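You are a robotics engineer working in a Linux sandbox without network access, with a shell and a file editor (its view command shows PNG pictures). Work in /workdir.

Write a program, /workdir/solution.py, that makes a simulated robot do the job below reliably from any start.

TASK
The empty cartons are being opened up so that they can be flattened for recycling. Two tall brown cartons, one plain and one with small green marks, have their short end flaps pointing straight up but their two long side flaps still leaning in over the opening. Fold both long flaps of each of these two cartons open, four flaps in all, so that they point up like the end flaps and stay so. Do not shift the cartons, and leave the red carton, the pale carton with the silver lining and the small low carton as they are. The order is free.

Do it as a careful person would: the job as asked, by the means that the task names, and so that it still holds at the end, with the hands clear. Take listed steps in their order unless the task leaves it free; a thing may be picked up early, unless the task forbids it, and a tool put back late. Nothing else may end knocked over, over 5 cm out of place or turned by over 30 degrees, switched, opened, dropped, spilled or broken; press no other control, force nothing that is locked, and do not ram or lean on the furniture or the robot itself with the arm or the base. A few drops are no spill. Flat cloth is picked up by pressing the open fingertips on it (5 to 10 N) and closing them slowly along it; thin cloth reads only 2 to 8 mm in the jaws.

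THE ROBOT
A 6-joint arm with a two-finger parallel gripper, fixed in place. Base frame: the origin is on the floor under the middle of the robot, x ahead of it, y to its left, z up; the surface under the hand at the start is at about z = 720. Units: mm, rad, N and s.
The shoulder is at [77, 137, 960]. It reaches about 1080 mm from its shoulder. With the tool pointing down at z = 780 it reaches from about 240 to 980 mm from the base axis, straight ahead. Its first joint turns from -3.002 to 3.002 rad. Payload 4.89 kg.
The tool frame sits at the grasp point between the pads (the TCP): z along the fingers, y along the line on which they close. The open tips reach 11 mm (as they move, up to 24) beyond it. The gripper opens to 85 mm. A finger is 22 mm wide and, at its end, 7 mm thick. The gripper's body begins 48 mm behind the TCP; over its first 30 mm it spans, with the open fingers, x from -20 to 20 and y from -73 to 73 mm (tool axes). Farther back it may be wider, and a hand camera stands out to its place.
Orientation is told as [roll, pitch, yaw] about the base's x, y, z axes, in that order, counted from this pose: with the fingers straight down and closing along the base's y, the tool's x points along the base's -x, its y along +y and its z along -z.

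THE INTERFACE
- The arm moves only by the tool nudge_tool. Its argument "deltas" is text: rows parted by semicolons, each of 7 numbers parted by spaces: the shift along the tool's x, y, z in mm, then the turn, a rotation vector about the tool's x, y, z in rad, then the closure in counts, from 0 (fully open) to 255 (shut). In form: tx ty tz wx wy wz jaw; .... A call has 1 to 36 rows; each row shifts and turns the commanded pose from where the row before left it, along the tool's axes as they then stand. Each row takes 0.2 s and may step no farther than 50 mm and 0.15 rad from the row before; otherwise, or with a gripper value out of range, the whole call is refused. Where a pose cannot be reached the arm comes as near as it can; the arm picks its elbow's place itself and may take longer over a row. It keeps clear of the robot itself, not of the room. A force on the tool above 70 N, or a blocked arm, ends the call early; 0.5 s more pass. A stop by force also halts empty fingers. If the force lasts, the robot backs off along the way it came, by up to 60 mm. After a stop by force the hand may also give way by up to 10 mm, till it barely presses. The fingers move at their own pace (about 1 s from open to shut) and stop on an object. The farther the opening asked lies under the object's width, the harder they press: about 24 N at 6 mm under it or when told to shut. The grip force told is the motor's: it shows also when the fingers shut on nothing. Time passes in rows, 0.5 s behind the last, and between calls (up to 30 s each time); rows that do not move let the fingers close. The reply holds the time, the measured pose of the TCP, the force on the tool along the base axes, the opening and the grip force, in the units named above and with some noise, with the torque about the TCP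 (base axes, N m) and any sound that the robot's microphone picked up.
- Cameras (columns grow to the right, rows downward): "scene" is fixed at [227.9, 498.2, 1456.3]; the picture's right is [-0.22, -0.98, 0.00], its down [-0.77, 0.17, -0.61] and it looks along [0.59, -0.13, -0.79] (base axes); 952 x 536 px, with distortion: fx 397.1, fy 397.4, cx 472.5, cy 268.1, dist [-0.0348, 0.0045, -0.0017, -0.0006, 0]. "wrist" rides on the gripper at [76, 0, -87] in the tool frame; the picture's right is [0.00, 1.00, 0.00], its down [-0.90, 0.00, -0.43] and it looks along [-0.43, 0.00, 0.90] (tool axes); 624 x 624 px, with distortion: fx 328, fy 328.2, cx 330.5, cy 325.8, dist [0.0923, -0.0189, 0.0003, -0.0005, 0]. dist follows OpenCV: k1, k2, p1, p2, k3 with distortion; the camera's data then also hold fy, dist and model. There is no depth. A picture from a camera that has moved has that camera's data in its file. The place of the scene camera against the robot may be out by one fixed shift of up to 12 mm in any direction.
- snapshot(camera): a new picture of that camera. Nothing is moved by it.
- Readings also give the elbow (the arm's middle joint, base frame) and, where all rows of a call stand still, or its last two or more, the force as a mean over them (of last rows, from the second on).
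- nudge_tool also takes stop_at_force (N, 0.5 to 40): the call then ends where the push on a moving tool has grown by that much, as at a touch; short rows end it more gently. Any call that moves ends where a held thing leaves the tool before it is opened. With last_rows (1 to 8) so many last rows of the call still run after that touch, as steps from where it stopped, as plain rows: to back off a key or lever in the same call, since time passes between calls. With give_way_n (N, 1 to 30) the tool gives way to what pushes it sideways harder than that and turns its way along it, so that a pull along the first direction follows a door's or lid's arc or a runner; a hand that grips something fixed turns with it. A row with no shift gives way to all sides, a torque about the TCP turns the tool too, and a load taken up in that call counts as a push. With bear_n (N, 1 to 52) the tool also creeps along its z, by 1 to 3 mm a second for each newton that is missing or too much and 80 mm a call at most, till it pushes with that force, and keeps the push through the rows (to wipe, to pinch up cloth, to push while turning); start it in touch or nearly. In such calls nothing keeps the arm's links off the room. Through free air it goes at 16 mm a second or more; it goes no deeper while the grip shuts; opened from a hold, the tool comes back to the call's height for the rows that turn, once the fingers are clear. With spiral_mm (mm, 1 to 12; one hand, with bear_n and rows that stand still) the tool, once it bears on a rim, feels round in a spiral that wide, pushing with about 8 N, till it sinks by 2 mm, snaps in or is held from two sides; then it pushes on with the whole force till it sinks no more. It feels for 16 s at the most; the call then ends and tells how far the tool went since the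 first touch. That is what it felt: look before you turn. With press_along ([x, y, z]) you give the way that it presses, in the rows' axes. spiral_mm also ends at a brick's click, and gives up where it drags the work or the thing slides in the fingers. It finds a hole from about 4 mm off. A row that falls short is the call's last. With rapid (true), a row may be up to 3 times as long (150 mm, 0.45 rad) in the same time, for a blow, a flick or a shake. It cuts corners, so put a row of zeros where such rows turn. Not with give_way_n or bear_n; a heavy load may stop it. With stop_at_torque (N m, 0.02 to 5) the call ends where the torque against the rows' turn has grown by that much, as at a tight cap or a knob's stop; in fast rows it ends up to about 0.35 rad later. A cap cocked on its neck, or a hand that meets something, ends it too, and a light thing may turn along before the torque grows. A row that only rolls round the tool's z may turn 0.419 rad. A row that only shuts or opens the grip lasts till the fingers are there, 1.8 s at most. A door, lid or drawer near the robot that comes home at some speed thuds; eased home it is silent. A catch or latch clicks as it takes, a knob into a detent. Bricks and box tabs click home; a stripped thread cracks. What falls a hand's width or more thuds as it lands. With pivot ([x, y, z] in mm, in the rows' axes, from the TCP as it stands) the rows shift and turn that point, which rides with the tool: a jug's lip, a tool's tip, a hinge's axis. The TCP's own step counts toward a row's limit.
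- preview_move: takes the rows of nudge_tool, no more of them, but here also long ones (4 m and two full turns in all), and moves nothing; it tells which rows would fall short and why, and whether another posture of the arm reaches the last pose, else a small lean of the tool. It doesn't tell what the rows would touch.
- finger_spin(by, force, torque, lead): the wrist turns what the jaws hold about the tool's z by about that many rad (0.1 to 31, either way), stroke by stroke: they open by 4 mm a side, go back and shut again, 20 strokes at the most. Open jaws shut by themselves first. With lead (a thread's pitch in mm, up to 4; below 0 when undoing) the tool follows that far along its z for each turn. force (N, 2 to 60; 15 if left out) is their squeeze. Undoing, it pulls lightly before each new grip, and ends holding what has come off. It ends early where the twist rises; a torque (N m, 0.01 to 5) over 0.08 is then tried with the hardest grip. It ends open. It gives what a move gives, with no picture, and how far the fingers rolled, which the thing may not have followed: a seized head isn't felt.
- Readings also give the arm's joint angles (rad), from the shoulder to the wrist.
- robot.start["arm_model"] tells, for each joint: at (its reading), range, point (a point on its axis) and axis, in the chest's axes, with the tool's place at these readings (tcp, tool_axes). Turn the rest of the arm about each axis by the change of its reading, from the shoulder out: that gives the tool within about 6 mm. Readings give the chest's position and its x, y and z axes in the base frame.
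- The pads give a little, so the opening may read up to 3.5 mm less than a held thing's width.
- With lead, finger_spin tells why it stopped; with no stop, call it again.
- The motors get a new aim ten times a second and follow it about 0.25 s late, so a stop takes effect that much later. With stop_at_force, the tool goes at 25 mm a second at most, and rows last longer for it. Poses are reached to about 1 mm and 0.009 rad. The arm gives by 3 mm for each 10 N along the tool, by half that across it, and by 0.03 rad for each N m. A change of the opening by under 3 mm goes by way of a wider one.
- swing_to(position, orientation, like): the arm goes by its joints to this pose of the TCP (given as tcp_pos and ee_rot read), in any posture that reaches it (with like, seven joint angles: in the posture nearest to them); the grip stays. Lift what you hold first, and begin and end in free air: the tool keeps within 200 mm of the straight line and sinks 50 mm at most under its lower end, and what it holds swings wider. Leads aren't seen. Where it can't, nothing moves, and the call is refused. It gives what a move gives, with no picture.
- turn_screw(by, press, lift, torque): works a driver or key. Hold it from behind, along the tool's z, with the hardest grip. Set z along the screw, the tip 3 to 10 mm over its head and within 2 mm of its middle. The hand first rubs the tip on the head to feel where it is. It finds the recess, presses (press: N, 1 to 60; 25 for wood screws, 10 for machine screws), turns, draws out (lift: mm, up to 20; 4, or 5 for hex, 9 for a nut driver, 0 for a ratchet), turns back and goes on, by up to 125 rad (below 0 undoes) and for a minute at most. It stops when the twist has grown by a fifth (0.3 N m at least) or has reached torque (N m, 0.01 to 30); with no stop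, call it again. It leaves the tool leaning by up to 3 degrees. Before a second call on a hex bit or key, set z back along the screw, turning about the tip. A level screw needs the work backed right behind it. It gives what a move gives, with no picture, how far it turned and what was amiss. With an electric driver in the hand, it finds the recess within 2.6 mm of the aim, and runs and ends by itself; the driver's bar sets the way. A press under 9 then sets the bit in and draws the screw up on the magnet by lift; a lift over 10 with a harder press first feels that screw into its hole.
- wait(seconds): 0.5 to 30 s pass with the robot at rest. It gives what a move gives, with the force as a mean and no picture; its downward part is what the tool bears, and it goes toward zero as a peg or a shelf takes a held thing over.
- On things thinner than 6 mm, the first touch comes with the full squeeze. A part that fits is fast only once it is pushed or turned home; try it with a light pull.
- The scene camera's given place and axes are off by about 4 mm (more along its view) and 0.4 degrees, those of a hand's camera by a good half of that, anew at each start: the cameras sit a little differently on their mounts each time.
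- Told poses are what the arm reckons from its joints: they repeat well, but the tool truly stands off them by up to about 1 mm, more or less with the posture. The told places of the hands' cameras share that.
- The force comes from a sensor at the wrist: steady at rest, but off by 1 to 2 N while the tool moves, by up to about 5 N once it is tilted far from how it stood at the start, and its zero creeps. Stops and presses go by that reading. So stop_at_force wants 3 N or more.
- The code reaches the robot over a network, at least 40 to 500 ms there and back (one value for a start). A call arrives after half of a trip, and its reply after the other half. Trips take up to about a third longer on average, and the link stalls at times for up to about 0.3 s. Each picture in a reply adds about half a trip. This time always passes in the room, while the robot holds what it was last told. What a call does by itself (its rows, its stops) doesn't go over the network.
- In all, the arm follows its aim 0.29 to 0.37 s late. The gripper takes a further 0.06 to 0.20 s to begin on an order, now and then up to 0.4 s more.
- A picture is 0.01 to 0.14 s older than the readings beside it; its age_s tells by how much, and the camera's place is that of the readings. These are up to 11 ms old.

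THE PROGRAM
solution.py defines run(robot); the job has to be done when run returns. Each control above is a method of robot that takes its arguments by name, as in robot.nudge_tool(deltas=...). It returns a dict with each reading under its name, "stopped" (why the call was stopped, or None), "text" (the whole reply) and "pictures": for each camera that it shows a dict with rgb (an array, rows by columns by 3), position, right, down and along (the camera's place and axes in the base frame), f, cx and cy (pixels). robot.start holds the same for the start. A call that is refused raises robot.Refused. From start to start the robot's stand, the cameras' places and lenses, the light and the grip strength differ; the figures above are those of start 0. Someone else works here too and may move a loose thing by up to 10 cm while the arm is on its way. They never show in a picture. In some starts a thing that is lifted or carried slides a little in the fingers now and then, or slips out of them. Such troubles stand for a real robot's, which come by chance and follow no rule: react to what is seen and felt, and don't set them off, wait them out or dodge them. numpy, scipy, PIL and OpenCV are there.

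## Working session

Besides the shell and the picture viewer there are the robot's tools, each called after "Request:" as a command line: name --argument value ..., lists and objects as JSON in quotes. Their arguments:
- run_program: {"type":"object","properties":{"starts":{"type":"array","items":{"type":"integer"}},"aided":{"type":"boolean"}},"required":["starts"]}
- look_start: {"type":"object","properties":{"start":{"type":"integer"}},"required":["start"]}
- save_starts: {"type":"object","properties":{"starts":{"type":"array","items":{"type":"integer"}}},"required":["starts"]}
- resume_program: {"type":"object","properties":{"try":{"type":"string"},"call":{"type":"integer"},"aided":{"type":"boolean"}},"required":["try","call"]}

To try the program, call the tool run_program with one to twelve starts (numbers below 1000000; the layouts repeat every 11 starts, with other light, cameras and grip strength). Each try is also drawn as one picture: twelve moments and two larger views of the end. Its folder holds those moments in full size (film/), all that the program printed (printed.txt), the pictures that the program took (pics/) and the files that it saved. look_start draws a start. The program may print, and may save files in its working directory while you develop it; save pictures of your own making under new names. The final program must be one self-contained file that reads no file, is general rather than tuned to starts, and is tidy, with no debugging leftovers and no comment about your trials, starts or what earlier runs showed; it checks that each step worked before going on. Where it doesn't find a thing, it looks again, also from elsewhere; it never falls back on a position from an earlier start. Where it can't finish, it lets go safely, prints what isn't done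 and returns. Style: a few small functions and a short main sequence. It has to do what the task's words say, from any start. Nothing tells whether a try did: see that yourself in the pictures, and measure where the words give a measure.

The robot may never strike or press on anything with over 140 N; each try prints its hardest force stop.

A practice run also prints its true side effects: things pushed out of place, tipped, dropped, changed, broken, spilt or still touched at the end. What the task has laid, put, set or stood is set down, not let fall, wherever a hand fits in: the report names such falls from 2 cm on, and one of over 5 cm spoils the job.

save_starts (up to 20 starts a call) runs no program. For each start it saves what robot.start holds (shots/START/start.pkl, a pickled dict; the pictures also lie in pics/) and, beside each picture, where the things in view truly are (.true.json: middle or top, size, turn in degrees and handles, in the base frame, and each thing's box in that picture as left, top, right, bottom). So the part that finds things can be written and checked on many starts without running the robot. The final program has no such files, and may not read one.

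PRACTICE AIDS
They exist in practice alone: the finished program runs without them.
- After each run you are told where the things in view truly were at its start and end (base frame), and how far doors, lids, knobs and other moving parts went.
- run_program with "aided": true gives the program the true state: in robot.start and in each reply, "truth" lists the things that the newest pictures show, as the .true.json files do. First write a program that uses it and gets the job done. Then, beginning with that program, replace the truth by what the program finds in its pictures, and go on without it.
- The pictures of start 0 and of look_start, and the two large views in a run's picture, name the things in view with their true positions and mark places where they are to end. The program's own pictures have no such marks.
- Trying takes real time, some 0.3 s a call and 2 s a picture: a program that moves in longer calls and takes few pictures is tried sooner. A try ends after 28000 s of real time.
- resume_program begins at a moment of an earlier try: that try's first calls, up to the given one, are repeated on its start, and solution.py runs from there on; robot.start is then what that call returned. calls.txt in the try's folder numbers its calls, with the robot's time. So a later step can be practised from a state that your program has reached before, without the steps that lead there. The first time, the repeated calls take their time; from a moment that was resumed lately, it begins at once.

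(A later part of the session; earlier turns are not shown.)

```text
truly, at the end (base frame, mm): plain carton top left flap middle [738.0, 495.0, 948.0], turned to 1.1 degrees (shut 90.0, open 0.0); plain carton top right flap middle [812.0, 363.0, 948.0], turned to -3.7 degrees (shut 90.0, open 0.0); green-marked carton top left flap middle [482.0, 738.0, 960.0], turned to -0.4 degrees (shut 90.0, open 0.0); green-marked carton top right flap middle [588.0, 619.0, 960.0], turned to -5.1 degrees (shut 90.0, open 0.0); plain carton top front flap middle [681.0, 379.0, 945.0], turned to 1.1 degrees (shut 90.0, open 0.0); small carton top left flap middle [841.0, 289.0, 889.0], turned to -12.0 degrees (shut 90.0, open 0.0); plain carton top back flap middle [873.0, 485.0, 944.0], turned to -8.1 degrees (shut 90.0, open 0.0); small carton top front flap middle [865.0, 186.0, 875.0], turned to 48.0 degrees (shut 90.0, open 0.0); small carton top back flap middle [944.0, 308.0, 873.0], turned to 52.0 degrees (shut 90.0, open 0.0); foil-lined carton top right flap middle [684.0, 539.0, 897.0], turned to 61.1 degrees (shut 90.0, open 0.0); plain carton side panel middle [810.0, 365.0, 817.0], turned to -0.0 degrees (shut 0.0, open 88.0); plain carton middle [680.0, 379.0, 817.0], turned -61.0 degrees; foil-lined carton top front flap middle [558.0, 480.0, 906.0], turned to -35.0 degrees (shut 90.0, open 0.0); small carton top right flap middle [973.0, 204.0, 887.0], turned to -20.0 degrees (shut 90.0, open 0.0); small carton far side panel middle [847.0, 285.0, 789.0], turned to 0.0 degrees (shut 0.0, open 88.0); plain carton far side panel middle [738.0, 496.0, 817.0], turned to 0.0 degrees (shut 0.0, open 88.0)
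truly, parts that move: plain carton top left flap turns from 90 (shut) to 0 (open) degrees: 45 at the start, -23.5 to 45 on the way, 1.1 at the end; plain carton top right flap turns from 90 (shut) to 0 (open) degrees: 45 at the start, -22.7 to 45.1 on the way, -3.7 at the end; green-marked carton top left flap turns from 90 (shut) to 0 (open) degrees: 45 at the start, -24.4 to 45 on the way, -0.4 at the end; green-marked carton top right flap turns from 90 (shut) to 0 (open) degrees: 45 at the start, -23.6 to 45.1 on the way, -5.1 at the end; foil-lined carton top front flap turns from 90 (shut) to 0 (open) degrees: -35 at the start, -35 to -35 on the way, -35 at the end; plain carton top front flap turns from 90 (shut) to 0 (open) degrees: 1.5 at the start, 1.1 to 1.5 on the way, 1.1 at the end; green-marked carton top front flap turns from 90 (shut) to 0 (open) degrees: -1 at the start, -1 to -1 on the way, -1 at the end; red carton top front flap turns from 90 (shut) to 0 (open) degrees: -52.1 at the start, -52.1 to -52.1 on the way, -52.1 at the end
All four long flaps stand upright.

start 888888: the program ran to its end; ended at 193 s after 94 calls; force stops 0; side effects: none; picture: runs/011_start888888/film.png
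truly, at the start (base frame, mm): plain carton top left flap middle [715.0, 438.0, 937.0], turned to 45.0 degrees (shut 90.0, open 0.0); plain carton top right flap middle [762.0, 353.0, 937.0], turned to 45.0 degrees (shut 90.0, open 0.0); green-marked carton top left flap middle [465.0, 682.0, 949.0], turned to 45.0 degrees (shut 90.0, open 0.0); green-marked carton top right flap middle [532.0, 606.0, 949.0], turned to 45.0 degrees (shut 90.0, open 0.0); plain carton top front flap middle [646.0, 344.0, 945.0], turned to 1.5 degrees (shut 90.0, open 0.0)
truly, at the end (base frame, mm): plain carton top left flap middle [702.0, 462.0, 948.0], turned to -1.7 degrees (shut 90.0, open 0.0); plain carton top right flap middle [776.0, 328.0, 948.0], turned to -4.3 degrees (shut 90.0, open 0.0); green-marked carton top left flap middle [446.0, 703.0, 960.0], turned to -0.3 degrees (shut 90.0, open 0.0); green-marked carton top right flap middle [549.0, 587.0, 960.0], turned to 1.8 degrees (shut 90.0, open 0.0); green-marked carton top front flap middle [404.0, 561.0, 956.0], turned to -1.0 degrees (shut 90.0, open 0.0); foil-lined carton top front flap middle [522.0, 445.0, 906.0], turned to -35.0 degrees (shut 90.0, open 0.0); teal mailing bag middle [694.0, 732.0, 1169.0]; foil-lined carton top left flap middle [592.0, 567.0, 903.0], turned to 50.0 degrees (shut 90.0, open 0.0); green-marked carton top back flap middle [592.0, 728.0, 956.0], turned to -1.0 degrees (shut 90.0, open 0.0); foil-lined carton top right flap middle [649.0, 504.0, 897.0], turned to 61.1 degrees (shut 90.0, open 0.0); plain carton top front flap middle [645.0, 344.0, 945.0], turned to 1.2 degrees (shut 90.0, open 0.0); red carton top right flap middle [366.0, 718.0, 925.0], turned to 50.2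 degrees (shut 90.0, open 0.0); foil-lined carton top back flap middle [710.0, 613.0, 912.0], turned to -9.0 degrees (shut 90.0, open 0.0); green-marked carton side panel middle [550.0, 586.0, 822.0], turned to -0.0 degrees (shut 0.0, open 88.0); green-marked carton middle [405.0, 562.0, 822.0], turned -48.0 degrees; foil-lined carton middle [537.0, 458.0, 801.0], turned -48.0 degrees
truly, parts that move: plain carton top left flap turns from 90 (shut) to 0 (open) degrees: 45 at the start, -25.3 to 45 on the way, -1.7 at the end; plain carton top right flap turns from 90 (shut) to 0 (open) degrees: 45 at the start, -23.1 to 45.1 on the way, -4.3 at the end; green-marked carton top left flap turns from 90 (shut) to 0 (open) degrees: 45 at the start, -25.2 to 45.1 on the way, -0.3 at the end; green-marked carton top right flap turns from 90 (shut) to 0 (open) degrees: 45 at the start, -23.1 to 45 on the way, 1.8 at the end; plain carton top front flap turns from 90 (shut) to 0 (open) degrees: 1.5 at the start, 1.1 to 1.5 on the way, 1.2 at the end; foil-lined carton top front flap turns from 90 (shut) to 0 (open) degrees: -35 at the start, -35 to -35 on the way, -35 at the end; green-marked carton top front flap turns from 90 (shut) to 0 (open) degrees: -1 at the start, -1 to -1 on the way, -1 at the end; red carton top front flap turns from 90 (shut) to 0 (open) degrees: -52.1 at the start, -52.1 to -52.1 on the way, -52.1 at the end
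All four long flaps stand upright.

start 999983: the program ran to its end; ended at 231 s after 118 calls; force stops 0; side effects: none; picture: runs/011_start999983/film.png
truly, at the start (base frame, mm): plain carton top left flap middle [715.0, 438.0, 937.0], turned to 45.0 degrees (shut 90.0, open 0.0); plain carton top right flap middle [762.0, 353.0, 937.0], turned to 45.0 degrees (shut 90.0, open 0.0); green-marked carton top left flap middle [465.0, 682.0, 949.0], turned to 45.0 degrees (shut 90.0, open 0.0); green-marked carton top right flap middle [532.0, 606.0, 949.0], turned to 45.0 degrees (shut 90.0, open 0.0); red carton top front flap middle [208.0, 632.0, 920.0], turned to -52.1 degrees (shut 90.0, open 0.0); green-marked carton top front flap middle [404.0, 561.0, 956.0], turned to -1.0 degrees (shut 90.0, open 0.0); red carton top right flap middle [366.0, 718.0, 925.0], turned to 50.2 degrees (shut 90.0, open 0.0); red carton middle [233.0, 660.0, 808.0], turned -42.0 degrees; red carton top left flap middle [267.0, 808.0, 937.0], turned to 27.0 degrees (shut 90.0, open 0.0)
truly, at the end (base frame, mm): plain carton top left flap middle [704.0, 458.0, 948.0], turned to 4.1 degrees (shut 90.0, open 0.0); plain carton top right flap middle [775.0, 330.0, 948.0], turned to -0.7 degrees (shut 90.0, open 0.0); green-marked carton top left flap middle [447.0, 702.0, 960.0], turned to 0.4 degrees (shut 90.0, open 0.0); green-marked carton top right flap middle [552.0, 584.0, 960.0], turned to -3.7 degrees (shut 90.0, open 0.0); plain carton top front flap middle [646.0, 343.0, 945.0], turned to 1.1 degrees (shut 90.0, open 0.0); small carton top left flap middle [806.0, 254.0, 889.0], turned to -12.0 degrees (shut 90.0, open 0.0); plain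 carton top back flap middle [838.0, 450.0, 944.0], turned to -8.3 degrees (shut 90.0, open 0.0); small carton top front flap middle [830.0, 150.0, 875.0], turned to 48.0 degrees (shut 90.0, open 0.0); small carton top back flap middle [909.0, 273.0, 873.0], turned to 52.0 degrees (shut 90.0, open 0.0); plain carton side panel middle [775.0, 330.0, 817.0], turned to -0.0 degrees (shut 0.0, open 88.0); foil-lined carton top right flap middle [649.0, 503.0, 897.0], turned to 61.1 degrees (shut 90.0, open 0.0); plain carton middle [645.0, 343.0, 817.0], turned -61.0 degrees; foil-lined carton top front flap middle [522.0, 444.0, 906.0], turned to -35.0 degrees (shut 90.0, open 0.0); small carton top right flap middle [937.0, 168.0, 887.0], turned to -20.0 degrees (shut 90.0, open 0.0); small carton far side panel middle [812.0, 250.0, 789.0], turned to 0.0 degrees (shut 0.0, open 88.0); plain carton far side panel middle [703.0, 460.0, 817.0], turned to 0.0 degrees (shut 0.0, open 88.0)
truly, parts that move: plain carton top left flap turns from 90 (shut) to 0 (open) degrees: 45 at the start, -24.4 to 45 on the way, 4.1 at the end; plain carton top right flap turns from 90 (shut) to 0 (open) degrees: 45 at the start, -25.7 to 45.1 on the way, -0.7 at the end; green-marked carton top left flap turns from 90 (shut) to 0 (open) degrees: 45 at the start, -19.5 to 45.1 on the way, 0.4 at the end; green-marked carton top right flap turns from 90 (shut) to 0 (open) degrees: 45 at the start, -26.8 to 45 on the way, -3.7 at the end; red carton top front flap turns from 90 (shut) to 0 (open) degrees: -52.1 at the start, -52.1 to -52.1 on the way, -52.1 at the end; green-marked carton top front flap turns from 90 (shut) to 0 (open) degrees: -1 at the start, -1 to -1 on the way, -1 at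 the end; red carton top right flap turns from 90 (shut) to 0 (open) degrees: 50.2 at the start, 50.2 to 50.2 on the way, 50.2 at the end; red carton top left flap turns from 90 (shut) to 0 (open) degrees: 27 at the start, 27 to 27 on the way, 27 at the end
All four long flaps stand upright.
```

View /workdir/runs/011_start4417/film.png

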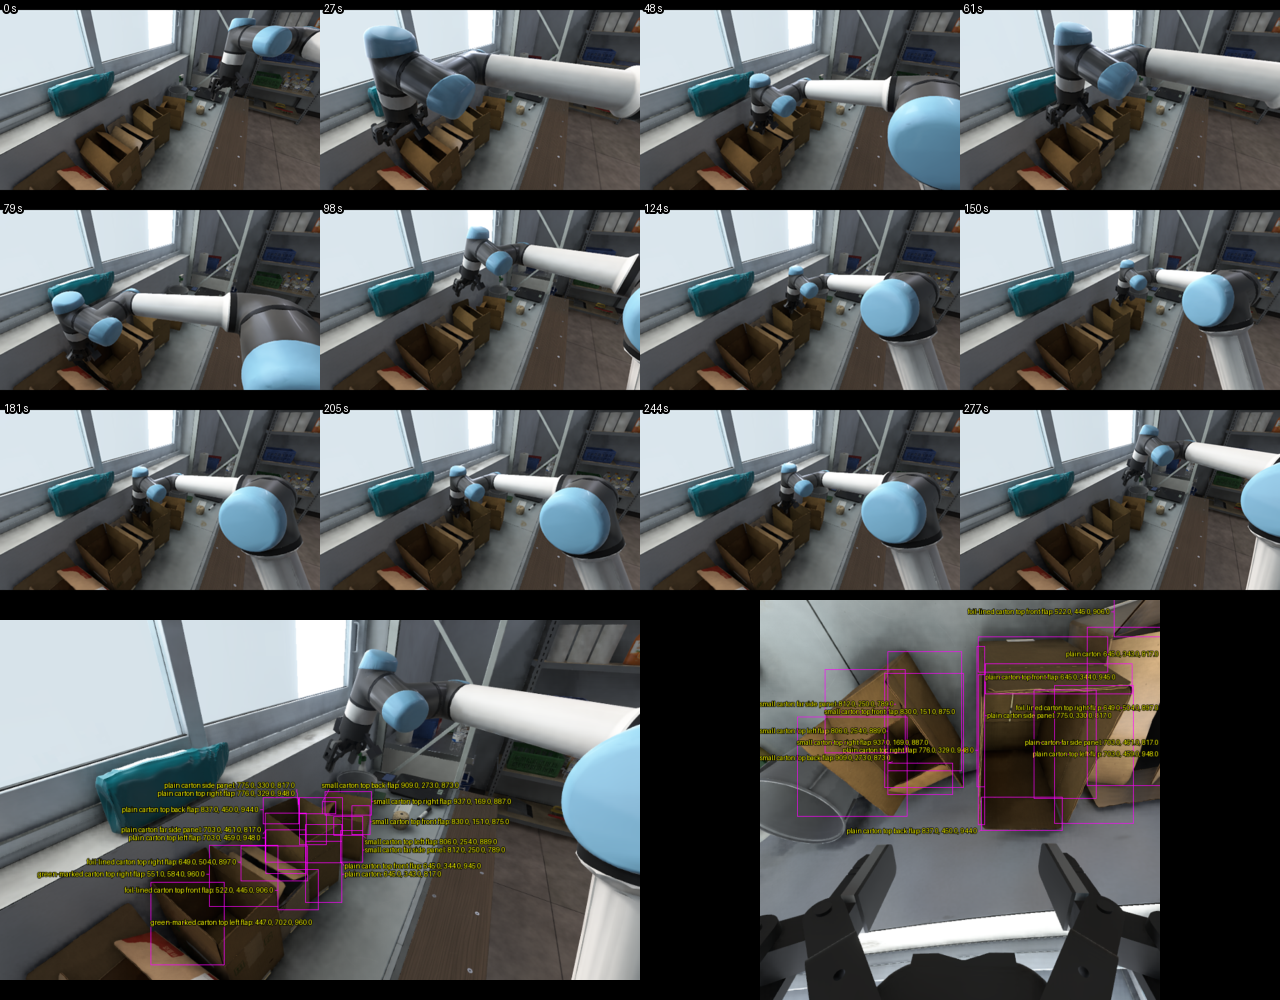

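```bash
cd /workdir && for d in runs/011_*; do printf "%s pushes=" $d; awk '{printf "%s", substr($4,1,1)}' $d/calls.txt | grep -o 'nnnn\+' | wc -l; cmp -s $d/solution.py solution.py || echo differs; done; grep -n "print\|open(\|import" solution.py
```

```text
runs/011_start123456 pushes=5
runs/011_start240913 pushes=5
runs/011_start301 pushes=4
runs/011_start399002 pushes=4
runs/011_start4417 pushes=7
runs/011_start512345 pushes=6
runs/011_start58230 pushes=6
runs/011_start640001 pushes=4
runs/011_start731 pushes=4
runs/011_start77777 pushes=4
runs/011_start888888 pushes=5
runs/011_start999983 pushes=7
9:import cv2
10:import numpy as np
11:from scipy.spatial.transform import Rotation
389:        print(f"The search for the cartons broke off: {trouble}")
398:        print(f"Not done: the carton at {cartons[number][:2].round()}: {trouble}")
400:        print(f"Not done: {2 - len(cartons)} of the two cartons could not be found.")
402:        print("All four long flaps stand upright.")
```

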